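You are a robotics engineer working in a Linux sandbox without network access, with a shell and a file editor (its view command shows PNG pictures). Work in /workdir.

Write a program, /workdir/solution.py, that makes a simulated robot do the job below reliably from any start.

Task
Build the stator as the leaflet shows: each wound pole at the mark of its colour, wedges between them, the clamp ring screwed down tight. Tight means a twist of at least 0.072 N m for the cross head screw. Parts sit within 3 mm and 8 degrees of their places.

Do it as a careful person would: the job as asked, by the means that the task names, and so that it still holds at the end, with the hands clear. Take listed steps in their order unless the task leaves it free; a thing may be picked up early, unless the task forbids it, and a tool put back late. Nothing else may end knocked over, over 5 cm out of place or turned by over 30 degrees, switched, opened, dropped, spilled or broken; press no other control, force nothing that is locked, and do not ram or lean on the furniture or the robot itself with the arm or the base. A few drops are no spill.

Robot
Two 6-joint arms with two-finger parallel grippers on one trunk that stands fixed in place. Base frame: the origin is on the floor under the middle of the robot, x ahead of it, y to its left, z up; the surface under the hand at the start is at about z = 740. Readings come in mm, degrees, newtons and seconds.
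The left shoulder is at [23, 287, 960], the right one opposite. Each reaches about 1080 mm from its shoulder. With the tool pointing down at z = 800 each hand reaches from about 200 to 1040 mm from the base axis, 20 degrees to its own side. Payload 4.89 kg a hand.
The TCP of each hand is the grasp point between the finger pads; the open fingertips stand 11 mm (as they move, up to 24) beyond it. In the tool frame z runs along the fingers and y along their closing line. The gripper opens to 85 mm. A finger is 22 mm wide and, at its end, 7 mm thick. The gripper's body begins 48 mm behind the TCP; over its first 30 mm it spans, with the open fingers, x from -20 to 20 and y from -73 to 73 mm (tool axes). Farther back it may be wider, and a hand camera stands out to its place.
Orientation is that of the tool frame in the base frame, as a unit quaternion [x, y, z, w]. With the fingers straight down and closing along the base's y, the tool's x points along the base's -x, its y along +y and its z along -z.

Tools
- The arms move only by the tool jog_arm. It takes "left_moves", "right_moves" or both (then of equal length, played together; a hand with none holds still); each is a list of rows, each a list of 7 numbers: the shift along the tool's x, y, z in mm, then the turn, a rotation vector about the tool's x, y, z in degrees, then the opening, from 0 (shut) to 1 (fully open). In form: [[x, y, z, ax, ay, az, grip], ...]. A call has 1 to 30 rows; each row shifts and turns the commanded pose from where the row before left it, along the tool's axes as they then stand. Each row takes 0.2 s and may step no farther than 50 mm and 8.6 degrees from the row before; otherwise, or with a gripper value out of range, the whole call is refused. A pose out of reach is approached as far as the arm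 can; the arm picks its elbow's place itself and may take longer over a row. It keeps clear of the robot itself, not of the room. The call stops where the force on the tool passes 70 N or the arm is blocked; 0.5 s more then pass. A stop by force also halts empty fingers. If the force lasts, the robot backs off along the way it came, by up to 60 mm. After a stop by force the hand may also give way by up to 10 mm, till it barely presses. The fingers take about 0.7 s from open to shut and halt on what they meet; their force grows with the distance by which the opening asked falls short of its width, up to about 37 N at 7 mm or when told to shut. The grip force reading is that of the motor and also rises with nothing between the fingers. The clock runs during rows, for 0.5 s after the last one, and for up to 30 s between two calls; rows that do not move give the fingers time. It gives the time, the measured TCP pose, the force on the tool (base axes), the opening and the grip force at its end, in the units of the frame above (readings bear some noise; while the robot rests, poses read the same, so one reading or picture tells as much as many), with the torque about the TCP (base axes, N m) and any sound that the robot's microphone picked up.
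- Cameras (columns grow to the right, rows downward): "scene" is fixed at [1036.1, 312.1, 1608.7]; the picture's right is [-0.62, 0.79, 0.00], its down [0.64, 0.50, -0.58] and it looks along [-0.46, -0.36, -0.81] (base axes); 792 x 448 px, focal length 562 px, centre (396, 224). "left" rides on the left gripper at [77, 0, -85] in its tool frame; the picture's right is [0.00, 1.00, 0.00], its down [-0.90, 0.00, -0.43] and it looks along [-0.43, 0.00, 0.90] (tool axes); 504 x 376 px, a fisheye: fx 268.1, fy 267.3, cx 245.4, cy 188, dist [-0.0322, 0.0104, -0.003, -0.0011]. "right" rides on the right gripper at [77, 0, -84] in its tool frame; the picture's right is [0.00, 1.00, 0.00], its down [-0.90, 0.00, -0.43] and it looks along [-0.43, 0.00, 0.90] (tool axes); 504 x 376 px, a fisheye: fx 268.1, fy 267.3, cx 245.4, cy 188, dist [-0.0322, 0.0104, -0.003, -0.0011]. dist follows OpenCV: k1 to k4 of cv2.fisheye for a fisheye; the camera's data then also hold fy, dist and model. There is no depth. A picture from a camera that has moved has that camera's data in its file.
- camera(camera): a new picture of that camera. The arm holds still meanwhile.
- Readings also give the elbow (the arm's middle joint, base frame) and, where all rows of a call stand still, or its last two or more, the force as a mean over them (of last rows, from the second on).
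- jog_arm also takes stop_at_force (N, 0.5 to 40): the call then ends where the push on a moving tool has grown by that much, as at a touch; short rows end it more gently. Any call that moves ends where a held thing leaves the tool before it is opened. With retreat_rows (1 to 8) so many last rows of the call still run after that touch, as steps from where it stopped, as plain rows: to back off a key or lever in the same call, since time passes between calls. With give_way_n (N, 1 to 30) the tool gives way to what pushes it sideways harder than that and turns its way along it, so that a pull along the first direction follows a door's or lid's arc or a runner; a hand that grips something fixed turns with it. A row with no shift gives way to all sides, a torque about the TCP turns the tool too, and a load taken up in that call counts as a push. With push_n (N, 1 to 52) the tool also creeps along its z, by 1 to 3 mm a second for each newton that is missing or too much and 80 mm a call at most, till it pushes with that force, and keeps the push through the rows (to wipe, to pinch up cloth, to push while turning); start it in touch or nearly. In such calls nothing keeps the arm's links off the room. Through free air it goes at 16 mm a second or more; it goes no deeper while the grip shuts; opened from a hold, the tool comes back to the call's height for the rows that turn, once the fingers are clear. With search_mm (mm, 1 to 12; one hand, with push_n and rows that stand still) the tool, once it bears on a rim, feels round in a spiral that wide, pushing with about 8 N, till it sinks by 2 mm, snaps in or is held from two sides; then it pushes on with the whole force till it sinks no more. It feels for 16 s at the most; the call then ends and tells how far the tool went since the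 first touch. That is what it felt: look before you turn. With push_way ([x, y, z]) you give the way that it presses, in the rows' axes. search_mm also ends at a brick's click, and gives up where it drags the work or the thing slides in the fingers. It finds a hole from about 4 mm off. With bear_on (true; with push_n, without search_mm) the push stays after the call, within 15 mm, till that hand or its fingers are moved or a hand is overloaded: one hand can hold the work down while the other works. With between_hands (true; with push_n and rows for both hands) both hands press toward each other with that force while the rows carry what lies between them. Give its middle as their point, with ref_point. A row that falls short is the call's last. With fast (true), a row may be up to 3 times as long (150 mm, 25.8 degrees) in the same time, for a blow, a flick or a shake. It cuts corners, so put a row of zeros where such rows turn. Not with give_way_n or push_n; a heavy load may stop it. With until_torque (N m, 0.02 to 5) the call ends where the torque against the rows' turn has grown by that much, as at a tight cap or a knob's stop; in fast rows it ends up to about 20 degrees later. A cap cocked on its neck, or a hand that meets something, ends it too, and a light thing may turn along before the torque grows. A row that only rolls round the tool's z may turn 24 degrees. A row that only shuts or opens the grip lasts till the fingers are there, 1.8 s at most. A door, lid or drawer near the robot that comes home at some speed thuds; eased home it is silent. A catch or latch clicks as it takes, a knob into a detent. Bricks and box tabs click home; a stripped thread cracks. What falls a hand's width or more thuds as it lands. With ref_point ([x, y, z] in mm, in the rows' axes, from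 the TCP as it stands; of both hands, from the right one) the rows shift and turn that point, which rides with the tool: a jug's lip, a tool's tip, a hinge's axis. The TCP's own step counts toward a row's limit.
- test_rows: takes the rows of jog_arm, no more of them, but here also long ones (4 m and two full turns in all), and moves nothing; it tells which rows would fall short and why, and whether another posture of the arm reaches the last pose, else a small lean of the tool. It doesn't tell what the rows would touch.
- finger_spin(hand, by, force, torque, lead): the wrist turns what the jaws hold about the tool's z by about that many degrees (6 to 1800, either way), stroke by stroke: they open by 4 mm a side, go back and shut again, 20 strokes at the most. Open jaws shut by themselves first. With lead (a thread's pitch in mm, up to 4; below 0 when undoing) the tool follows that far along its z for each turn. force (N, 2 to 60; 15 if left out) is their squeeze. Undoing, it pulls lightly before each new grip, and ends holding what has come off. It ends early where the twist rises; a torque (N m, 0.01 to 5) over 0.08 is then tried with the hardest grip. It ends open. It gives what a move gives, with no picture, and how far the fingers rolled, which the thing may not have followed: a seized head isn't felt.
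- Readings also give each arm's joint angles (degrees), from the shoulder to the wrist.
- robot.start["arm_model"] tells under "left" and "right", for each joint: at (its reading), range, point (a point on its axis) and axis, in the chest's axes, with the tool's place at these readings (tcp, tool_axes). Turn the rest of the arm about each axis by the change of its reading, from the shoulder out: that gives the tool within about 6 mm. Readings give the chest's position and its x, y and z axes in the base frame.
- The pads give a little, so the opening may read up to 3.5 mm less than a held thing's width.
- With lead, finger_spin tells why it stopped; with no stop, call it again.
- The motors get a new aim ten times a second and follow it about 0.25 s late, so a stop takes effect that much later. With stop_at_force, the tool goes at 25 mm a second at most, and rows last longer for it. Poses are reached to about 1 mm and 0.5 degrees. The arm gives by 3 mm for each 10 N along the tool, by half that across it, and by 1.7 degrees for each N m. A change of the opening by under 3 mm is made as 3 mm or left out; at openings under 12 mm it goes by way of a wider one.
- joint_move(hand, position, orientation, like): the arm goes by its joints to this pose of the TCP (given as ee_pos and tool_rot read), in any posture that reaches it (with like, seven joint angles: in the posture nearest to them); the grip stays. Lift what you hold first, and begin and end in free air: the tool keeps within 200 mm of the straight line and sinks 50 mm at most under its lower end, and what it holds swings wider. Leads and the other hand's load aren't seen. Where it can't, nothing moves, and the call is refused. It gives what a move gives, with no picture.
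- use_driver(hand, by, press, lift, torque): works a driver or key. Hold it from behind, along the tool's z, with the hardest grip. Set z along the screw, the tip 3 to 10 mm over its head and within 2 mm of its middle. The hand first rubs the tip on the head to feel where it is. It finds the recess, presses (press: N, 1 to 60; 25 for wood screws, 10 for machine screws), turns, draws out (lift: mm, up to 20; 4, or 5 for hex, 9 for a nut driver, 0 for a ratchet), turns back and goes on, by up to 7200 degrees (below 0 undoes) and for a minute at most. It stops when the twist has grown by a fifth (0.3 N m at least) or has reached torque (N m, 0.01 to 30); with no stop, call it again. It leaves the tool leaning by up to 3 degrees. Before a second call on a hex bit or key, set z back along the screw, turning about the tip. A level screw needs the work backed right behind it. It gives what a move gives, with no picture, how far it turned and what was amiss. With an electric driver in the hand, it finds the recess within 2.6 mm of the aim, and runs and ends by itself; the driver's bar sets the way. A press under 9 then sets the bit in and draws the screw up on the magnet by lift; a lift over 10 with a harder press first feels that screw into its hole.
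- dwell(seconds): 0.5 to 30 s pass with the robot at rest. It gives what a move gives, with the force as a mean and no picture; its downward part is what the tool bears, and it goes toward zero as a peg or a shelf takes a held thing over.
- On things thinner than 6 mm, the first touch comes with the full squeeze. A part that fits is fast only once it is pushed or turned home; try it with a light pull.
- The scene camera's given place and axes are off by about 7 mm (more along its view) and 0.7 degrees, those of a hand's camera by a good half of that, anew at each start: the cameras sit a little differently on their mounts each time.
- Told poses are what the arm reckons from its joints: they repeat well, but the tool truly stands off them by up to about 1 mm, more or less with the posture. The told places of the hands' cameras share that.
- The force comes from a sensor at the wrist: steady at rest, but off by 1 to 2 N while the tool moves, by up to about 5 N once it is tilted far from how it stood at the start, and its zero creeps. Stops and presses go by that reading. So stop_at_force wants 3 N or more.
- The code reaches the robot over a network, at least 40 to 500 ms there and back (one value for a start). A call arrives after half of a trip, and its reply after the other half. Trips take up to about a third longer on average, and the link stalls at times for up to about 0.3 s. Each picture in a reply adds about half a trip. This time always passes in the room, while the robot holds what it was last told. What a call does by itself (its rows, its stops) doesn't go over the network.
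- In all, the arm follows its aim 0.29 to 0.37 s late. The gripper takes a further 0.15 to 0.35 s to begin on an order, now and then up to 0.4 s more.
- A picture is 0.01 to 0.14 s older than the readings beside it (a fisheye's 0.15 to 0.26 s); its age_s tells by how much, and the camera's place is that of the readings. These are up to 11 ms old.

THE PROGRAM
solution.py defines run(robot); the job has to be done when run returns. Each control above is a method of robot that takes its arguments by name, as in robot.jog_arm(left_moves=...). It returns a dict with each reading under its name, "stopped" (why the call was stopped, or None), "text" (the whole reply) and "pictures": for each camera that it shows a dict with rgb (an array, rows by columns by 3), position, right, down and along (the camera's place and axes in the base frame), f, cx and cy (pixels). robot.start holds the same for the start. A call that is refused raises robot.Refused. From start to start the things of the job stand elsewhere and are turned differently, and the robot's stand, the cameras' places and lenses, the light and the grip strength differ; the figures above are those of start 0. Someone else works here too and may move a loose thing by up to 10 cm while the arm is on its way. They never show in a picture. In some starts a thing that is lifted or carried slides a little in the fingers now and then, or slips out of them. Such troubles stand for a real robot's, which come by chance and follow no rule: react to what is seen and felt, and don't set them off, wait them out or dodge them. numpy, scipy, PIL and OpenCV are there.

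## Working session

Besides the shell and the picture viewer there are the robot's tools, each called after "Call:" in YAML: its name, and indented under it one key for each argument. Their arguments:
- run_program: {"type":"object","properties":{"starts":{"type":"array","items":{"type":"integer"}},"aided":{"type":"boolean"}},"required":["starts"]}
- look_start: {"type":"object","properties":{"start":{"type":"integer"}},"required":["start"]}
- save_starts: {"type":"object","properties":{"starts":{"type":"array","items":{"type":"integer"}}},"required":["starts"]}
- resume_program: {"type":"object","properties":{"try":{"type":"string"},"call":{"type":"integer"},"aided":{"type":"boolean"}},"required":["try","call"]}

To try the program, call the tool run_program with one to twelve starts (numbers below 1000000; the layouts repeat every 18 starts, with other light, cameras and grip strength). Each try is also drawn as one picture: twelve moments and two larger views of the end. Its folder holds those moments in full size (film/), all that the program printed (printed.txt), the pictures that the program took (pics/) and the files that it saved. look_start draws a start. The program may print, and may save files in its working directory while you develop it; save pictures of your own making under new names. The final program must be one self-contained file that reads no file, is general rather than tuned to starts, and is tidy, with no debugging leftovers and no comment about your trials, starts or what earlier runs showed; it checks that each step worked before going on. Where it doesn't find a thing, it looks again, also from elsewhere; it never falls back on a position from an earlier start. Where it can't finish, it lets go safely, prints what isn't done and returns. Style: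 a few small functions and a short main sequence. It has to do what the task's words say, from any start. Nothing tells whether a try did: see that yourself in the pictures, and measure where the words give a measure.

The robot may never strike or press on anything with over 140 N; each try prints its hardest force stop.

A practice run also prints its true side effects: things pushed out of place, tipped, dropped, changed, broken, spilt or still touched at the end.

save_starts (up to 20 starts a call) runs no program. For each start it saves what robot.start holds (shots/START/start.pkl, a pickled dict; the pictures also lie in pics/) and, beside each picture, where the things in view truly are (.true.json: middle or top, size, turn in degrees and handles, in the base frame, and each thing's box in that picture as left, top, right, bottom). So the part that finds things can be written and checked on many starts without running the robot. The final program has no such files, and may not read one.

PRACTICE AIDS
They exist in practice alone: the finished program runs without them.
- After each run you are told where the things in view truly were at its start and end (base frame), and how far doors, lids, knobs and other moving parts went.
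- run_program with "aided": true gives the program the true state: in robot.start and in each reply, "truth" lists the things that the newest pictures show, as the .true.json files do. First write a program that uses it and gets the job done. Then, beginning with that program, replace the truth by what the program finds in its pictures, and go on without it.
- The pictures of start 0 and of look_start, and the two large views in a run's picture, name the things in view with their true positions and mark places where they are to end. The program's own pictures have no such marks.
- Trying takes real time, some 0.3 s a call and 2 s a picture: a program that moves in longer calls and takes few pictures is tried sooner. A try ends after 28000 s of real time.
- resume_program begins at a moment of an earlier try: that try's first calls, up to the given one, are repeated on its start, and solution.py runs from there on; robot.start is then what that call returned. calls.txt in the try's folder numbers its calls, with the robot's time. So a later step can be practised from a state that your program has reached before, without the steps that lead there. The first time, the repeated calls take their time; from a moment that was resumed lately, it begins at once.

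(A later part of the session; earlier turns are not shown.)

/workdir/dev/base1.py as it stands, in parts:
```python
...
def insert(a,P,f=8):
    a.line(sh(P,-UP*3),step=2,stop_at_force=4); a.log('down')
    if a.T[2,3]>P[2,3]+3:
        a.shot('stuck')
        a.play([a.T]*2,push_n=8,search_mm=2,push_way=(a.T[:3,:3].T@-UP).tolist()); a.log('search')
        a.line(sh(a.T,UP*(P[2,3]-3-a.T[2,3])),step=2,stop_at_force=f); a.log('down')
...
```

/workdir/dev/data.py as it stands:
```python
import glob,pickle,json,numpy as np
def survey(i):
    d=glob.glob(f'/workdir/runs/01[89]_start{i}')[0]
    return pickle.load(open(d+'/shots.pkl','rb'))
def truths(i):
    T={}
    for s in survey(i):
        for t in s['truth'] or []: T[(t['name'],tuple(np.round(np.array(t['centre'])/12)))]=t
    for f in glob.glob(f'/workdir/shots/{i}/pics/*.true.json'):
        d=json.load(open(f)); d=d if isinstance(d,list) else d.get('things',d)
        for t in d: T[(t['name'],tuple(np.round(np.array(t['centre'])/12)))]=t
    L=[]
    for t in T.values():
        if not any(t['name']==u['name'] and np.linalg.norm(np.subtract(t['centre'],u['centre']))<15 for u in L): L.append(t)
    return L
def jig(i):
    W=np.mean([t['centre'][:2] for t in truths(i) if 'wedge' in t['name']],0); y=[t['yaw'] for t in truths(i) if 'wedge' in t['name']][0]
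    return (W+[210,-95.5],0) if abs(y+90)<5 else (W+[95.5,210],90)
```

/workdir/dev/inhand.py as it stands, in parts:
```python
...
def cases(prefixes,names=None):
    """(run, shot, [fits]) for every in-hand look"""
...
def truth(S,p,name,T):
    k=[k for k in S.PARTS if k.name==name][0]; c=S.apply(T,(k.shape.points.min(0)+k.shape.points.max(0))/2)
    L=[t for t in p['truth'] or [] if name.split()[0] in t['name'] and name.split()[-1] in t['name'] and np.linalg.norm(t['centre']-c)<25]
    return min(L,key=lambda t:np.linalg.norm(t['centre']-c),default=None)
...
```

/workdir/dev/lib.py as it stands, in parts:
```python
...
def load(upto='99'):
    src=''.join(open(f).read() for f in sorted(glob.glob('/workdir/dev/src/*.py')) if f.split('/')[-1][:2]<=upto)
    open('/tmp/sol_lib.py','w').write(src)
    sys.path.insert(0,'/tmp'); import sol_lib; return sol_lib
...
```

```bash
cd /workdir; cat dev/src/70* dev/src/80* dev/src/90* dev/debug.py
```

```text
# ------------------------------------------------------------------ putting parts in

def approach(bench, thing, choose):
    """Brings a hand before the thing and finds its exact pose; gives the plan chosen from there."""
    kind, viewer = thing.kind, None
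    for _ in range(4):
        plan = choose()
        if plan is None:
            raise Failure(f"no hand can take the {kind.name} where it is needed")
        arm, before = plan.arm, backed(thing.pose @ plan.grasp.pose, 50)
        way = step_between(arm.pose, before)
        if arm is viewer and norm(way[:3]) < 20 and norm(way[3:]) < 20:
            break
        bench.call(arm)
        arm.fingers(plan.grasp.width + kind.play)
        arm.travel(before, bench.relief())
        viewer = arm
        T, score = fit(kind.shape, thing.pose, [arm.look()], (12, 12, 0, 0, 0, kind.turn))
        if score < kind.sure:
            raise Failure(f"the {kind.name} is not where it was")
        thing.pose = T
    return plan


def take(thing, plan):
    """Grips the thing and lifts it clear of where it stood."""
    arm, grasp, goal = plan.arm, plan.grasp, thing.pose @ plan.grasp.pose
    arm.fingers(grasp.width + thing.kind.play)
    arm.line(backed(goal, 25))
    if not arm.line(goal, 3, stop_at_force=5):
        arm.settle(goal)
        arm.fingers(0)
        if -5 < arm.width - grasp.width < 3:
            arm.thing, arm.held = thing, nudges(step_between(arm.pose, goal) * (1, 0, 1, 0, 1, 0)) @ inv(grasp.pose)
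            arm.line(moved(arm.pose, (80 if thing.kind is DRIVER else 25) * UP), 10)
            return
    arm.fingers(grasp.width + thing.kind.play)
    arm.line(backed(goal, 50))
    raise Failure(f"the fingers did not get round the {thing.kind.name}")


def see_held(arm):
    """Looks how the thing sits in the fingers; gives the view."""
    view, expected = arm.look(), arm.pose @ arm.held
    closing = np.degrees(np.arctan2(-arm.pose[0, 1], arm.pose[1, 1]))
    pads = pose(apply(arm.pose, (0, 0, finger_length(arm.width) - 6)), closing)
    if arm.thing.kind is DRIVER:
        shape, near, slides, lead = DRIVER_MARKS, (1, 0.5, 1, 0.7, 1, 0), [(6, 0, 12, 1, 10, 0)], 0.005
    else:
        shape, near, slides, lead = arm.thing.kind.shape, (1.5, 1.5, 0, 0, 0, 0), [(0, 0, 12, 0, 20, 0), (8, 0, 12, 0, 20, 0)], 0.04
    T, best = fit(shape, expected, [view], near, pads)
    centred = nudged(expected, step_between(pads, T @ inv(expected) @ pads) * (0, 1, 0, 1, 0, 0), pads)
    for spans in slides:
        slid, score = fit(shape, centred, [view], spans, pads)
        if score > best + lead:
            T, best = slid, score
    arm.held = inv(arm.pose) @ T
    return view


def seeming_shift(bench, view):
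    """How far off the jig stands by this hand's reckoning; the ring, once it is on, stands for it."""
    mark = next((thing for thing in bench.fixed if thing.kind is RING), bench.fixed[0])
    T, score = fit(mark.kind.shape, mark.pose, [view], (2.5, 2.5, 0, 0, 0, 0))
    shift = place(T) - place(mark.pose)
    return shift if score > 0.42 and norm(shift) < 3.5 else np.zeros(3)


def set_in(bench, arm, goal, descent):
    """Lowers the held thing into its place, trying round about where it catches; tells whether it is in."""
    arm.travel(moved(goal, descent.entry * UP) @ inv(arm.held), bench.relief(but=arm.thing))
    for offset in [0 * UP] * 2 + [polar(radius, a) for radius in (1.5, 3) for a in (0, 180, 120, 300, 240, 60)]:
        view = see_held(arm)
        shift = seeming_shift(bench, view) if gap(place(goal), place(bench.jig)) < 90 else 0
        put = moved(goal, offset + shift) @ inv(arm.held)
        arm.line(moved(put, (descent.bite + 4) * UP))
        arm.settle(moved(put, (descent.bite + 4) * UP))
        arm.lower(descent.bite + 4 - (descent.drop or -3))
        if arm.pose[2, 3] - put[2, 3] < descent.caught:
            return True
        arm.line(moved(arm.pose, (put[2, 3] + descent.entry - arm.pose[2, 3]) * UP), 10)
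    return False


def release(arm, grasp):
    arm.fingers(grasp.width + arm.thing.kind.slack)
    arm.line(moved(arm.pose, 25 * UP))
    arm.line(backed(arm.pose, 25))


def is_seated(bench, arm, thing):
    view = arm.look()
    crown, seat = thing.kind.shape.between(thing.kind.crown), moved(thing.pose, seeming_shift(bench, view))
    T, score = fit(crown, seat, [view], (1.5, 1.5, 0, 0, 0, 0))
    T, score = fit(crown, moved(seat, 14 * UP), [view], (0, 0, 10, 0, 0, 0))
    return True


def bring(bench, kind, seats):
    """Takes a part to one of the seats, which is then struck off, or to a better place on the table."""
    thing = next((thing for thing in bench.loose if thing.kind is kind), None)
    if thing is None:
        raise Failure(f"a {kind.name} was not found")
    plan = approach(bench, thing, lambda: choose_plan(bench, thing, sum(seats, [])))
    arm, others = plan.arm, [seat for seat in seats if all(T is not plan.goal for T in seat)]
    to_seat = len(others) < len(seats)
    take(thing, plan)
    if not set_in(bench, arm, plan.goal, kind.descent if to_seat else SET_DOWN):
        set_in(bench, arm, thing.pose, SET_DOWN)
        release(arm, plan.grasp)
        raise Failure(f"the {kind.name} does not go in")
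    release(arm, plan.grasp)
    thing.pose = plan.goal
    if to_seat:
        if not is_seated(bench, arm, thing):
            raise Failure(f"the {kind.name} does not sit in its place")
        seats[:] = others
        bench.loose.remove(thing)
        bench.fixed.append(thing)


def install(bench, kind, seats):
    """Fills all the seats with parts of a kind; each seat is a list of like poses in the jig."""
    seats = [[bench.jig @ T for T in seat] for seat in seats]
    while seats:
        bench.attempt(bring, kind, seats)


# ------------------------------------------------------------------ screwing

HEAD, EAR = 63.0, 53.0  # heights in the jig: a loose screw's head and the ring's ears
FREE_RUN = 1950  # how far a screw turns at least before it comes down on the ring
GRIP = DRIVER.grasps[0].pose
Stroke = namedtuple("Stroke", "axis first turn")


@dataclass
class Screw:
    head: np.ndarray
    turned: float = 0.0
    holds: int = 0  # how many strokes in a row it has withstood


def driver_at(tip, axis, heading):
    return moved(axis @ pose(yaw=heading), tip)


def best_stroke(arm, head, relief):
    """The lean, first heading and turn of the longest stroke that the arm can make on a screw."""
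    outward = np.degrees(np.arctan2(*(head - arm.base)[1::-1]))
    headings, strokes = np.arange(-200, 201, 5), []
    for lean in (0, 2, 4, 6, 8):
        axis = pose(yaw=outward, pitch=-lean)
        tools = [driver_at(head - 5 * UP, axis, heading) @ GRIP for heading in headings]
        free = [arm.reaches(T, 2) and arm.reaches(moved(T, 20 * UP), -3) and arm.clearance(T, relief, 32) > 5 for T in tools]
        for turn in (195, 105):
            firsts = [headings[k] for k in range(turn // 5, len(free)) if all(free[k - turn // 5:k + 1])]
            if firsts:
                strokes.append((turn - 20 * lean, Stroke(axis, firsts[len(firsts) // 2], turn)))
    return max(strokes, key=lambda pair: pair[0], default=(0, None))[1]


def driver_plan(bench, heads):
    """The nearest arm that reaches all the screws with the driver, and how it takes the driver."""
    driver, relief = bench.driver, bench.relief(but=bench.driver)
    for arm in sorted(bench.arms, key=lambda arm: gap(arm.base, place(driver.pose))):
        takes = [plan for plan in (Plan(arm, grasp, driver.pose) for grasp in DRIVER.grasps)
                 if can_take(plan, driver, relief) and arm.reaches(moved(driver.pose @ plan.grasp.pose, 90 * UP), 3)]
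        if takes and all(best_stroke(arm, head, relief) for head in heads):
            return min(takes, key=lambda plan: np.abs(arm.posture(driver.pose @ plan.grasp.pose)[0][4:]).sum())
    return None


def tip_of(arm):
    return place(arm.pose @ arm.held)


def set_tip(arm, head, stroke):
    """Lowers the driver onto a screw's head; tells whether it stands on it."""
    over = head + 3 * UP
    arm.line(driver_at(over, stroke.axis, stroke.first) @ inv(arm.held))
    for _ in range(4):
        if gap(over, tip_of(arm)) > 0.6:
            arm.line(moved(arm.pose, over - tip_of(arm)))
    return arm.lower(tip_of(arm)[2] - TABLE - EAR + 4, 1.0, 3) and tip_of(arm)[2] > TABLE + EAR + 0.5


def turn_screw(arm, head, stroke, careful):
    """One stroke, which also rights the driver in the fingers; tells whether the screw held against it."""
    count, tip = int(np.ceil(stroke.turn / 8.15)), np.r_[head[:2], tip_of(arm)[2]]
    grip = apply(inv(arm.held), (0, 0, 6))
    askew = step_between(arm.held, inv(GRIP))[3:] * (1, 1, 0)
    helds = [arm.held @ pose(grip) @ nudges(np.r_[0, 0, 0, askew * k / count]) @ pose(-grip) for k in range(count + 1)]
    twists, size = [arm.read("torque")[2]], 2 if careful else count
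    for first in range(0, count, size):
        tip[2], last = tip_of(arm)[2], min(first + size, count)
        poses = [driver_at(tip, stroke.axis, stroke.first - stroke.turn * k / count) @ inv(helds[k]) for k in range(first + 1, last + 1)]
        stopped = arm.play(poses, push_n=10, push_way=(-arm.held[:3, 2]).tolist(), until_torque=0.5)
        arm.held = helds[last]
        twists.append(arm.read("torque")[2])
        if stopped or careful and twists[-1] - min(twists[-3:]) > 0.25:
            arm.line(arm.pose @ arm.held @ pose(yaw=8) @ inv(arm.held))
            return True
    return False


def swing_back(arm, head, stroke):
    """Lifts the tip off the screw and turns back to where a stroke begins."""
    arm.line(moved(arm.pose, (head[2] + 16 - tip_of(arm)[2]) * UP))
    axis_x = (inv(stroke.axis) @ arm.pose @ arm.held)[:2, 0]
    behind = (stroke.first - np.degrees(np.arctan2(*axis_x[::-1])) + 60) % 360 - 60
    headings = stroke.first - np.linspace(behind, 0, int(abs(behind) / 8) + 2)[1:]
    arm.play([driver_at(head + 12 * UP, stroke.axis, heading) @ inv(arm.held) for heading in headings])


def sits_well(arm):
    """Whether the driver's handle still lies near the middle of the pads."""
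    across, _, height = apply(inv(arm.held), (0, 0, 6))
    return abs(across) < 10 and 160 < height < 186


def drive_screw(bench, arm, screw):
    """Turns a screw, stroke by stroke, till it has twice held against the driver or that needs a new grip."""
    relief, misses = bench.relief(but=arm.thing), 0
    stroke = best_stroke(arm, screw.head, relief)
    arm.travel(driver_at(screw.head + 16 * UP, stroke.axis, stroke.first) @ inv(arm.held), relief)
    head = screw.head + seeming_shift(bench, see_held(arm))
    while screw.holds < 2 and sits_well(arm):
        if screw.turned > 3 * FREE_RUN or misses > 4:
            raise Failure("a screw does not get tight")
        if set_tip(arm, head, stroke):
            held = turn_screw(arm, head, stroke, screw.holds or screw.turned + stroke.turn > FREE_RUN)
            screw.holds, screw.turned, misses = screw.holds + 1 if held else 0, screw.turned + stroke.turn - 15, 0
        else:
            misses += 1
        swing_back(arm, head, stroke)
        see_held(arm)


def use_driver(bench, screws):
    """Takes the driver from its stand, works on the screws while it sits well, and puts it back."""
    driver = bench.driver
    plan = approach(bench, driver, lambda: driver_plan(bench, [screw.head for screw in screws]))
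    arm = plan.arm
    take(driver, plan)
    see_held(arm)
    driver.pose[:2, 3] = tip_of(arm)[:2]
    try:
        if not sits_well(arm):
            raise Failure("the driver sits badly in the fingers")
        for screw in screws:
            if sits_well(arm):
                drive_screw(bench, arm, screw)
    finally:
        if arm.thing:
            set_in(bench, arm, driver.pose, DRIVER.descent)
            release(arm, plan.grasp)


def tighten_screws(bench):
    screws = [Screw(apply(bench.jig, polar(LUG_RADIUS, a, HEAD))) for a in LUG_ANGLES]
    while screws:
        bench.attempt(use_driver, screws)
        screws = [screw for screw in screws if screw.holds < 2]

# ------------------------------------------------------------------ the job

def run(robot):
    bench = Bench(robot)
    try:
        bench.explore()
        for kind, seats in steps():
            install(bench, kind, seats)
        tighten_screws(bench)
    except Failure as failure:
        print(f"Not done: {failure}.")
    for arm in bench.arms:
        bench.park(arm)


# ================================================================== DEBUG
import pickle as _pk, sys as _sys, os as _os, traceback as _tb
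_D = dict(shots=0, calls=0, t=0, truth=None)
def _r(x, n=1): return np.round(np.asarray(x, float), n).tolist()
def _who(depth=2):
    f = _sys._getframe(depth); names = []
    while f and len(names) < 2:
        n = f.f_code.co_name
        if not n.startswith(('_', '<')) and n not in ('play', 'line'): names.append(n)
        f = f.f_back
    return '/'.join(names[::-1])
def _log(*a):
    with open('log.txt', 'a') as f: print(f"[{_D['calls']} {_D['t']:.0f}s]", *a, file=f)
def _watch(r, n):
    arm = _D.get('arms', {}).get(n); T = pose(r[n + '_ee_pos']); T[:3, :3] = Rotation.from_quat(r[n + '_tool_rot']).as_matrix()
    if arm is None or arm.thing is None or not r.get('truth') or arm.opening: _D['held'] = None; return
    k = arm.thing.kind; L = [t for t in r['truth'] if k.name.split()[-1] in t['name'] and k.name.split()[0] in t['name']]
    h = _D.get('held'); c = apply(arm.held, (k.shape.points.min(0) + k.shape.points.max(0)) / 2) if h is None else h[0]
    if not L: return
    t = min(L, key=lambda t: norm(apply(inv(T), t['centre']) - c)); d = apply(inv(T), t['centre']) - c
    if h is None:
        if norm(d) < 25: _D['held'] = (c + d, t['tilt'])
    elif k is not DRIVER and (2.5 < norm(d) < 25 or r[n + '_gripper_width'] < 3):
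        _log('SLID', k.name, _who(3), 'tool', _r(d), 'base', _r(T[:3, :3] @ d), 'tilt', h[1], '->', t['tilt'], 'at', t['centre'], 'w', r[n + '_gripper_width']); _D['held'] = (c + d, t['tilt'])
_ainit = Arm.__init__
def _ainit2(s, robot, name): _ainit(s, robot, name); _D.setdefault('arms', {})[name] = s
Arm.__init__ = _ainit2
_see = see_held
def see_held(arm):
    old = arm.held; v = _see(arm); d = step_between(old, arm.held)
    if arm.thing.kind is DRIVER: _log('TIP', _r(place(arm.held)), 'axis', _r(step_between(inv(GRIP), arm.held)[3:5]), 'pad', _r(apply(inv(arm.held), (0, 0, 6))))
    elif abs(d[2]) > 2 or norm(d[3:]) > 2.5: _log('NOTE seen slid', arm.thing.kind.name, _r(d))
    return v
_turn = turn_screw
def turn_screw(arm, head, stroke, careful):
    a = tip_of(arm); r = _turn(arm, head, stroke, careful)
    t = min([t for t in _D['truth'] or [] if 'screw' in t['name']], key=lambda t: gap(t['centre'], head), default=None)
    _log('STROKE', 'tip', _r(a - head), '->', _r(tip_of(arm) - head), 'held' if r else '', t and gap(t['centre'], head) < 9 and (t['yaw'], t['foot_top_z'], _r(np.array(t['centre'][:2]) - head[:2])))
    return r
class _Robot:
    def __init__(s, robot): s.robot = robot; s.start = robot.start; s.Refused = robot.Refused
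    def __getattr__(s, name):
        def call(**kw):
            r = getattr(s.robot, name)(**kw); _D['calls'] += 1; _D['t'] = r.get('time', _D['t'])
            if r.get('truth'): _D['truth'] = r['truth']
            if name != 'camera':
                n = 'left' if 'left_moves' in kw else 'right'; rows = kw.get(n + '_moves', [])
                opts = {k: v for k, v in kw.items() if k in ('push_n', 'search_mm', 'stop_at_force', 'until_torque')}
                extra = {k: v for k, v in r.items() if not k.startswith(('left', 'right', 'chest', 'text', 'time', 'truth', 'pictures', 'stopped', 'arm_model', 'stops so'))}
                with open('moves.pk', 'ab') as f: _pk.dump(dict(who=_who(), name=name, kw=kw, call=_D['calls'], r={k: v for k, v in r.items() if k not in ('pictures', 'arm_model')}), f)
                _watch(r, n)
                _log('  mv', _who(), n[0], len(rows), opts or '', r[n + '_ee_pos'], 'F', r[n + '_contact_force'], 'Mz', r[n + '_torque'][2], 'w', r[n + '_gripper_width'], (r['stopped'] or '')[:110], extra or '')
            else: _D['pic'] = r['pictures'][kw['camera']]
            return r
        return call
_look = Arm.look
def _look2(self):
    v = _look(self); v.n = _D['shots']; _D['shots'] += 1
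    p = dict(_D['pic']); p.update(tag=_who(), hand=self.name, T=self.pose, width=self.width, truth=_D['truth'], mount=self.mount, n=v.n, call=_D['calls'])
    with open('shots.pk', 'ab') as f: _pk.dump(p, f)
    return v
Arm.look = _look2
_fit = fit
def _true_near(T, shape):
    c = apply(T, (shape.points.min(0) + shape.points.max(0)) / 2)
    L = [t for t in _D['truth'] or [] if norm(np.array(t['centre']) - c) < 22]
    t = min(L, key=lambda t: norm(np.array(t['centre']) - c), default=None)
    return '' if t is None else f"| true {t['name'][:9]} d{_r(np.array(t['centre']) - c)} yaw {t['yaw']} tilt {t['tilt']} z {t['foot_top_z']}"
def fit(shape, T, views, spans, pivot=None, grain=1.0):
    R, s = _fit(shape, T, views, spans, pivot, grain); who = _who()
    if 'calibrate' not in who:
        P = pose(place(T)) if pivot is None else pivot
        d = step_between(np.eye(4), inv(P) @ R @ inv(T) @ P); s0 = rating([v.scorer(shape, T) for v in views], T[None])[0]
        name = next((k.name for k in (*PARTS, JIG, DRIVER, LEAFLET) if k.shape is shape), 'driver' if shape is DRIVER_MARKS else '')
        _log('FIT', who, name, 'pic', [v.n for v in views], f'{s0:.2f}->{s:.2f}', 'd', _r(d), 'at', _r(place(R)), round(float(np.degrees(np.arctan2(R[1, 0], R[0, 0])))), _true_near(R, shape) if 'sightings' not in who else '')
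        with open('fits.pk', 'ab') as f: _pk.dump(dict(who=who, name=name, pics=[v.n for v in views], T=T, R=R, s=s, s0=s0, spans=spans, pivot=pivot, edges=shape.edges, spots=shape.spots, boxes=shape.boxes, mount=views[0].arm.mount), f)
    return R, s
_calibrate = calibrate
def calibrate(views, jig):
    jig = _calibrate(views, jig)
    _log('CAL', _r(place(jig)), _r(np.degrees(np.arctan2(jig[1, 0], jig[0, 0])), 2), {a.name: _r(step_between(np.eye(4), a.mount), 2) for a in {v.arm for v in views}})
    return jig
_choose = choose_plan
def choose_plan(bench, thing, seats):
    p = _choose(bench, thing, seats)
    _log('PLAN', thing.kind.name, _r(place(thing.pose), 0), p and (p.arm.name, p.grasp.cost, _r(place(p.goal), 0), _r(p.arm.posture(thing.pose @ p.grasp.pose)[0], 0)))
    return p
_finit = Failure.__init__
def _finit2(s, *a): _finit(s, *a); _log('FAILURE', *a)
Failure.__init__ = _finit2
_KINDS = {k.name: k for k in (*PARTS, JIG, DRIVER, LEAFLET)}
def _checkpoint(bench, tag):
    st = dict(jig=bench.jig, fixed=[(t.kind.name, t.pose) for t in bench.fixed], loose=[(t.kind.name, t.pose) for t in bench.loose], layers={0: bench.chart.layer(0)},
              arms=[(a.mount, a.opening) for a in bench.arms], surveys=bench.surveys, D={k: _D[k] for k in ('calls', 'shots')})
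    _pk.dump(st, open(f"state{_D['calls']}.pkl", 'wb')); _log('STATE', tag)
_bring = bring
def bring(bench, kind, seats):
    _checkpoint(bench, kind.name); return _bring(bench, kind, seats)
_tighten = tighten_screws
def tighten_screws(bench):
    _checkpoint(bench, 'driver')
    if not _os.path.exists('/workdir/dev/NODRIVER'): return _tighten(bench)
_RESUME = None
if _RESUME:
    def _explore(bench):
        st = _pk.load(open(_RESUME, 'rb')); bench.jig = st['jig']; bench.surveys = st['surveys']; _D.update(st['D'])
        bench.fixed, bench.loose = ([Thing(_KINDS[n], T) for n, T in st[k]] for k in ('fixed', 'loose'))
        bench.driver = [t for t in bench.fixed if t.kind is DRIVER][0]; bench.chart = Chart([]); bench.chart.layers = st['layers']
        for a, (m, o) in zip(bench.arms, st['arms']): a.mount, a.opening = m, o
    Bench.explore = _explore
    _install = install
    def install(bench, kind, seats):
        _install(bench, kind, [s for s in seats if not any(t.kind is kind and norm(place(t.pose) - place(bench.jig @ s[0])) < 5 for t in bench.fixed)])
_run = run
def run(robot):
    try: _run(_Robot(robot))
    except Exception: _log(_tb.format_exc()); raise
    _log('END')
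```

```bash
cd /workdir/dev; cat inhand.py runs.py lib.py sum.sh; cat /tmp/c1.py; cat /tmp/skip.py; grep -h SLID ../runs/0*/log.txt | cut -c1-220
```

```text
import sys,glob; sys.path.insert(0,'/workdir/dev')
import runs,numpy as np
def cases(prefixes,names=None):
    """(run, shot, [fits]) for every in-hand look"""
    out=[]
    for pre in prefixes:
        for d in sorted(glob.glob(f'/workdir/runs/{pre}*')):
            run=d.split('/')[-1]
            try: F=runs.stream(d+'/fits.pk'); sh={p['n']:p for p in runs.stream(d+'/shots.pk')}
            except Exception as e: continue
            by={}
            for f in F:
                if f['who'].endswith('see_held') and f['name']!='driver' and (names is None or f['name'].split()[-1] in names): by.setdefault(f['pics'][0],[]).append(f)
            out+=[(run,sh[n],fs) for n,fs in by.items() if n in sh]
    return out
def truth(S,p,name,T):
    k=[k for k in S.PARTS if k.name==name][0]; c=S.apply(T,(k.shape.points.min(0)+k.shape.points.max(0))/2)
    L=[t for t in p['truth'] or [] if name.split()[0] in t['name'] and name.split()[-1] in t['name'] and np.linalg.norm(t['centre']-c)<25]
    return min(L,key=lambda t:np.linalg.norm(t['centre']-c),default=None)
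def chosen(fs,lead=0.04):
    b=fs[0]
    for f in fs[1:]:
        if f['s']>b['s']+lead: b=f
    return b
import pickle,glob
def stream(path):
    out=[]
    with open(path,'rb') as f:
        while True:
            try: out.append(pickle.load(f))
            except EOFError: return out
def rundir(n): return sorted(glob.glob(f'/workdir/runs/{n}*'))[0]
def shots(n): return {p['n']:p for p in stream(rundir(n)+'/shots.pk')}
def fits(n): return stream(rundir(n)+'/fits.pk')
def view(S,p,mount=None):
    import lib
    a=lib.FakeArm(); a.mount=p['mount'] if mount is None else mount; a.name=p['hand']
    return lib.views(S,[p],{p['hand']:a})[0]
import glob,sys,types,time
sys.path.insert(0,'/workdir/dev')
from data import survey,truths,jig as truejig
from geo import save,tile
def load(upto='99'):
    src=''.join(open(f).read() for f in sorted(glob.glob('/workdir/dev/src/*.py')) if f.split('/')[-1][:2]<=upto)
    open('/tmp/sol_lib.py','w').write(src)
    sys.path.insert(0,'/tmp'); import sol_lib; return sol_lib
class FakeArm:
    def __init__(s):
        import numpy as np; s.mount=np.eye(4)
def views(S,shots,arms=None):
    arms=arms or {'left':FakeArm(),'right':FakeArm()}; out=[]
    for p in shots:
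        if 'T' not in p:
            import numpy as np
            R=np.array([p['right'],p['down'],p['along']]).T@np.array([[0,1,0],[-.903,0,-.43],[-.43,0,.903]]); T=np.eye(4); T[:3,:3]=R; T[:3,3]=p['position']-R@[77,0,-84.5]; p['T']=T; p['width']=85
        a=arms[p['hand']]; a.pose=p['T']; a.width=p['width']; v=S.View(p,a); v.rgb=p['rgb']; v.p=p; out.append(v)
    return out
def overlay(S,v,shape,T,half=40,sc=4,text=''):
    import numpy as np,cv2
    rate=v.scorer(shape,T); cl={n:c.cell_contents for n,c in zip(rate.__code__.co_freevars,rate.__closure__)}
    c=v.pixels(shape.edges[:,:3].mean(0),T); c=np.round(c)
    M=np.array([[sc,0,-(c[0]-half)*sc],[0,sc,-(c[1]-half)*sc]],float)
    im=cv2.warpAffine(v.rgb,M,(2*half*sc,2*half*sc),flags=cv2.INTER_CUBIC)
    im=np.clip(im*(100/np.median(v.rgb[:200])),0,255).astype(np.uint8)
    for u in v.pixels(cl['edges'][:,:3],T): cv2.circle(im,tuple(np.round(M@[*u,1]).astype(int).tolist()),1,(0,255,255),-1)
    cv2.putText(im,text,(3,14),0,0.5,(255,255,255)); return im

class FakeRobot:
    def __init__(s):
        s.start={'left_ee_pos':[350,400,1150],'right_ee_pos':[350,-400,1150],'left_tool_rot':[0,1,0,0],'right_tool_rot':[0,1,0,0],'left_gripper_width':0,'right_gripper_width':0}
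def setpose(a,T,w=None):
    from scipy.spatial.transform import Rotation
    a.reading=dict(a.reading); a.reading[a.name+'_ee_pos']=T[:3,3].tolist(); a.reading[a.name+'_tool_rot']=Rotation.from_matrix(T[:3,:3]).as_quat().tolist()
    if w is not None: a.reading[a.name+'_gripper_width']=w
def bviews(S,bench,shots):
    out=[]
    for p in shots:
        a=[a for a in bench.arms if a.name==p['hand']][0]; keep=a.reading; setpose(a,p['T'],p['width']); v=S.View(p,a); v.rgb=p['rgb']; v.p=p; out.append(v); a.reading=keep
    return out
def yawof(T):
    import numpy as np; return round(float(np.degrees(np.arctan2(T[1,0],T[0,0]))),1)
#!/bin/bash
for d in /workdir/runs/$1*; do echo "== $(basename $d)"; grep -E 'SLID|FAILURE|END|Traceback|Error|NOTE' $d/log.txt | cut -c1-330; done
import sys; sys.path.insert(0,'/workdir/dev')
import lib,runs,inhand,numpy as np,cv2
S=lib.load(); K={k.name:k for k in S.PARTS}
ims=[]
for run,p,fs in inhand.cases(['026','027'],sys.argv[1].split(',')):
    b=inhand.chosen(fs)
    if b is fs[0]: continue
    t=inhand.truth(S,p,b['name'],fs[0]['T']); v=runs.view(S,p); sh=K[b['name']].shape
    print(run,p['n'],b['name'],[round(f['s'],2) for f in fs],np.round(S.step_between(fs[0]['R'],b['R']),1).tolist(),t and (t['tilt'],round(t['foot_top_z'][0]-fs[0]['R'][2,3],1)))
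    h=int(sys.argv[2])
    if len(ims)<24: ims+=[lib.overlay(S,v,sh,fs[0]['R'],h,120//h,f"{run[9:]} {p['n']} {fs[0]['s']:.2f}"),lib.overlay(S,v,sh,b['R'],h,120//h,f"{b['s']:.2f}")]
ims+=[ims[0]*0]*(-len(ims)%8)
cv2.imwrite('/tmp/o.png',np.vstack([np.hstack(ims[i:i+8]) for i in range(0,len(ims),8)])[...,::-1])

_bring0 = bring
def bring(bench, kind, seats):
    try: _bring0(bench, kind, seats)
    except Failure as f:
        if 'slipped' not in str(f): raise
        arm = max(bench.arms, key=lambda a: gap(place(a.pose), a.base)); p = place(arm.pose)
        arm.line(moved(arm.pose, 40 * UP)); arm.look()
        _log('NOTE landed', _r(p), [(t['centre'], t['yaw'], t['tilt'], t['foot_top_z']) for t in _D['truth'] if kind.name.split()[-1] in t['name'] and gap(t['centre'], p) < 130 and kind.name.split()[0] in t['name']])
        if kind in (DISC, RING): raise SystemExit
        seats.pop(); kind.count -= 1; bench.loose.remove(next(t for t in bench.loose if t.kind is kind))
[363 592s] SLID slot wedge bring/insert tool [4.5, 0.3, -6.9] base [-1.3, 2.8, 7.7] tilt 0 -> 0 at [698.0, -93.0, 777.0] w 8.7
[281 640s] SLID slot wedge survey/fingers tool [-3.8, -800.2, -0.1] base [0.6, -800.2, -1.5] tilt 0 -> 3 at [350.0, -400.0, 1109.0] w 0.0
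[282 644s] SLID slot wedge survey/travel tool [88.0, 210.4, 255.9] base [-20.1, 210.8, -269.6] tilt 3 -> 0 at [794.0, -350.0, 771.0] w 0.0
[284 646s] SLID slot wedge survey/travel tool [-175.9, -1.8, 14.0] base [176.0, -1.4, -13.0] tilt 0 -> 0 at [744.0, -350.0, 771.0] w 0.0
[286 649s] SLID slot wedge survey/travel tool [-221.1, 1.4, 2.0] base [221.1, 1.8, -1.5] tilt 0 -> 0 at [744.0, -350.0, 771.0] w 0.0
[288 652s] SLID slot wedge park/travel tool [-86.3, -106.3, 69.4] base [85.4, -107.1, -69.3] tilt 0 -> 0 at [744.0, -300.0, 771.0] w 0.0
[289 656s] SLID slot wedge survey/travel tool [484.4, 587.8, -81.5] base [-486.9, 589.7, -43.6] tilt 0 -> 0 at [794.0, -350.0, 771.0] w 13.9
[291 660s] SLID slot wedge survey/travel tool [-178.1, -1.4, 8.3] base [178.1, -0.7, -7.6] tilt 0 -> 0 at [744.0, -350.0, 771.0] w 13.9
[293 662s] SLID slot wedge survey/travel tool [-220.2, -0.9, 2.6] base [220.2, -0.4, -1.3] tilt 0 -> 0 at [744.0, -350.0, 771.0] w 13.9
[295 665s] SLID slot wedge park/travel tool [-82.1, 161.4, 68.9] base [82.6, 161.2, -68.8] tilt 0 -> 0 at [744.0, -350.0, 771.0] w 13.9
[115 241s] SLID red pole set_in/travel tool [30.2, -45.3, 86.8] base [-39.2, 22.2, -92.0] tilt 1 -> 90 at [798.0, 137.0, 756.0] w 0.0
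[116 242s] SLID red pole survey/travel tool [10.2, -0.1, 36.6] base [0.3, 0.3, -38.0] tilt 90 -> 90 at [798.0, 137.0, 756.0] w 0.0
[117 246s] SLID red pole survey/travel tool [37.6, -59.1, 146.2] base [2.0, -59.1, -150.9] tilt 90 -> 90 at [798.0, 137.0, 756.0] w 0.0
[119 248s] SLID red pole survey/travel tool [-233.2, 0.3, 12.1] base [233.2, 0.3, -11.2] tilt 90 -> 90 at [798.0, 137.0, 756.0] w 0.0
[121 251s] SLID red pole survey/travel tool [-222.5, -0.9, 0.8] base [222.5, -0.9, -0.8] tilt 90 -> 90 at [798.0, 137.0, 756.0] w 0.0
[123 254s] SLID red pole park/travel tool [-80.2, -158.7, 66.4] base [79.8, -158.7, -66.9] tilt 90 -> 90 at [798.0, 137.0, 756.0] w 0.0
[62 116s] SLID red pole set_in/travel tool [-2.5, -29.4, 80.2] base [12.3, 27.0, -80.1] tilt 0 -> 0 at [687.0, 7.0, 768.0] w 0.0
[77 143s] SLID red pole set_in/lower tool [1.5, -0.7, 2.6] base [0.7, -1.5, -2.6] tilt 0 -> 0 at [703.0, -115.0, 778.0] w 12.1
[129 288s] SLID yellow pole set_in/travel tool [1.6, -0.6, 80.6] base [-1.4, -0.2, -80.6] tilt 0 -> 0 at [893.0, -161.0, 768.0] w 0.0
[198 446s] SLID blue pole set_in/travel tool [2.2, 0.1, 1.5] base [-0.5, 0.1, -2.6] tilt 0 -> 1 at [625.0, -314.0, 795.0] w 12.0
[356 767s] SLID clamp ring set_in/travel tool [-1.6, -0.3, 3.7] base [0.3, -0.9, -4.0] tilt 0 -> 3 at [711.0, -173.0, 829.0] w 13.2
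[413 759s] SLID blue pole bring/set_in tool [1.2, -0.9, -2.2] base [1.0, -0.5, 2.4] tilt 0 -> 13 at [633.0, -127.0, 841.0] w 12.0
[223 502s] SLID blue pole set_in/lower tool [-1.4, 0.7, 3.7] base [-0.7, -0.0, -3.9] tilt 1 -> 1 at [828.0, -110.0, 809.0] w 11.9
[180 370s] SLID blue pole set_in/travel tool [-0.1, -0.7, 4.4] base [1.2, -0.6, -4.2] tilt 0 -> 3 at [829.0, -113.0, 846.0] w 11.9
[361 724s] SLID wedge set_in/travel tool [-0.4, -0.8, 2.7] base [0.7, -0.6, -2.7] tilt 1 -> 0 at [842.0, -53.0, 845.0] w 13.9
[386 769s] SLID wedge bring/set_in tool [0.2, 1.1, 2.4] base [1.1, 0.2, -2.4] tilt 0 -> 0 at [822.0, -92.0, 831.0] w 13.9
[426 841s] SLID wedge set_in/travel tool [0.1, -0.8, 2.7] base [0.1, -1.0, -2.6] tilt 1 -> 0 at [886.0, -51.0, 844.0] w 13.9
```

```bash
cd /workdir/dev; cat > /tmp/d1.py <<'E'
import sys; sys.path.insert(0,'/workdir/dev')
import lib,runs,inhand,numpy as np,pickle
S=lib.load(); K={k.name:k for k in S.PARTS}
out=[]
for pre in ['017','018','019','026','027']:
    last=None
    for run,p,fs in inhand.cases([pre]):
        T=fs[0]['T']; name=fs[0]['name']
        if name not in K: continue
        t=inhand.truth(S,p,name,T)
        first= last is None or last[0]!=run or p['n']!=last[1]+1
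        last=(run,p['n'])
        out.append(dict(run=run,p=p,T=T,name=name,t=t,first=first))
pickle.dump(out,open('/tmp/cases.pk','wb'))
import collections
print(collections.Counter((c['run'][:3],c['name'].split()[-1],c['first'],c['t'] is not None) for c in out))
print(out[5]['t'])
E
OMP_NUM_THREADS=1 python3 /tmp/d1.py; ls -la /tmp/cases.pk; OMP_NUM_THREADS=1 python3 /tmp/c1.py screw 20
```

```text
Counter({('027', 'pole', False, True): 85, ('027', 'pole', True, True): 58, ('027', 'wedge', True, True): 48, ('027', 'screw', False, False): 34, ('027', 'screw', True, True): 17, ('027', 'disc', True, True): 15, ('026', 'pole', False, True): 13, ('026', 'pole', True, True): 8, ('027', 'ring', True, True): 8, ('027', 'screw', True, False): 8, ('026', 'wedge', True, True): 6, ('027', 'wedge', False, True): 6, ('027', 'disc', False, True): 4, ('026', 'disc', True, True): 3, ('026', 'screw', False, True): 3, ('026', 'screw', True, True): 2, ('026', 'disc', False, True): 1, ('026', 'wedge', False, True): 1, ('026', 'ring', True, True): 1, ('026', 'screw', True, False): 1, ('027', 'screw', False, True): 1})
{'name': 'red wound pole', 'centre': [668.0, -118.0, 849.0], 'size': [32.0, 32.0, 57.0], 'yaw': -179.0, 'tilt': 0, 'foot_top_z': [821.0, 878.0]}
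-rw-r--r-- 1 agent agent 184772803 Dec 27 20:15 /tmp/cases.pk
026_start5 73 screw [np.float64(0.46), np.float64(0.5), np.float64(0.5)] [0.5, -0.3, -0.4, -0.6, -1.0, 0.0] (4, np.float64(-0.5))
026_start5 74 screw [np.float64(0.43), np.float64(0.47), np.float64(0.48)] [0.1, -0.1, 0.3, -0.6, -1.0, 0.0] (4, np.float64(-0.0))
026_start5 75 screw [np.float64(0.42), np.float64(0.45), np.float64(0.46)] [-0.7, 0.4, 1.6, -0.6, -1.0, 0.0] (5, np.float64(-0.0))
026_start5 82 screw [np.float64(0.41), np.float64(0.45), np.float64(0.43)] [0.6, -0.4, -0.5, -0.5, -0.9, 0.0] None
027_start10 60 screw [np.float64(0.31), np.float64(0.36), np.float64(0.36)] [1.4, -0.8, -0.4, -3.8, -6.5, 0.0] (1, np.float64(0.3))
027_start10 63 screw [np.float64(0.35), np.float64(0.39), np.float64(0.39)] [-2.8, 1.7, -4.2, 1.0, 1.8, 0.0] None
027_start13 60 screw [np.float64(0.34), np.float64(0.41), np.float64(0.45)] [-0.0, 8.3, -1.8, 20.6, -0.0, -0.0] (4, np.float64(-0.3))
027_start13 61 screw [np.float64(0.38), np.float64(0.42), np.float64(0.43)] [-0.0, 1.1, -3.9, 6.3, 0.0, -0.0] (21, np.float64(2.9))
027_start13 64 screw [np.float64(0.49), np.float64(0.53), np.float64(0.52)] [0.0, -0.3, -0.1, -1.7, -0.0, -0.0] (2, np.float64(0.3))
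027_start6 73 screw [np.float64(0.27), np.float64(0.31), np.float64(0.4)] [2.5, -4.3, -9.4, 7.9, 4.6, 0.1] None
027_start9 94 screw [np.float64(0.33), np.float64(0.4), np.float64(0.4)] [-2.2, -1.3, 3.2, -4.0, 6.9, 0.0] None
027_start9 129 screw [np.float64(0.37), np.float64(0.41), np.float64(0.41)] [-0.4, -0.3, 2.1, -2.7, 4.6, 0.0] None
027_start9 133 screw [np.float64(0.38), np.float64(0.39), np.float64(0.44)] [0.0, 0.0, 1.2, 5.7, -9.9, -0.0] None
027_start9 135 screw [np.float64(0.36), np.float64(0.4), np.float64(0.43)] [-2.2, -1.3, 3.3, -5.1, 8.8, -0.0] None
```

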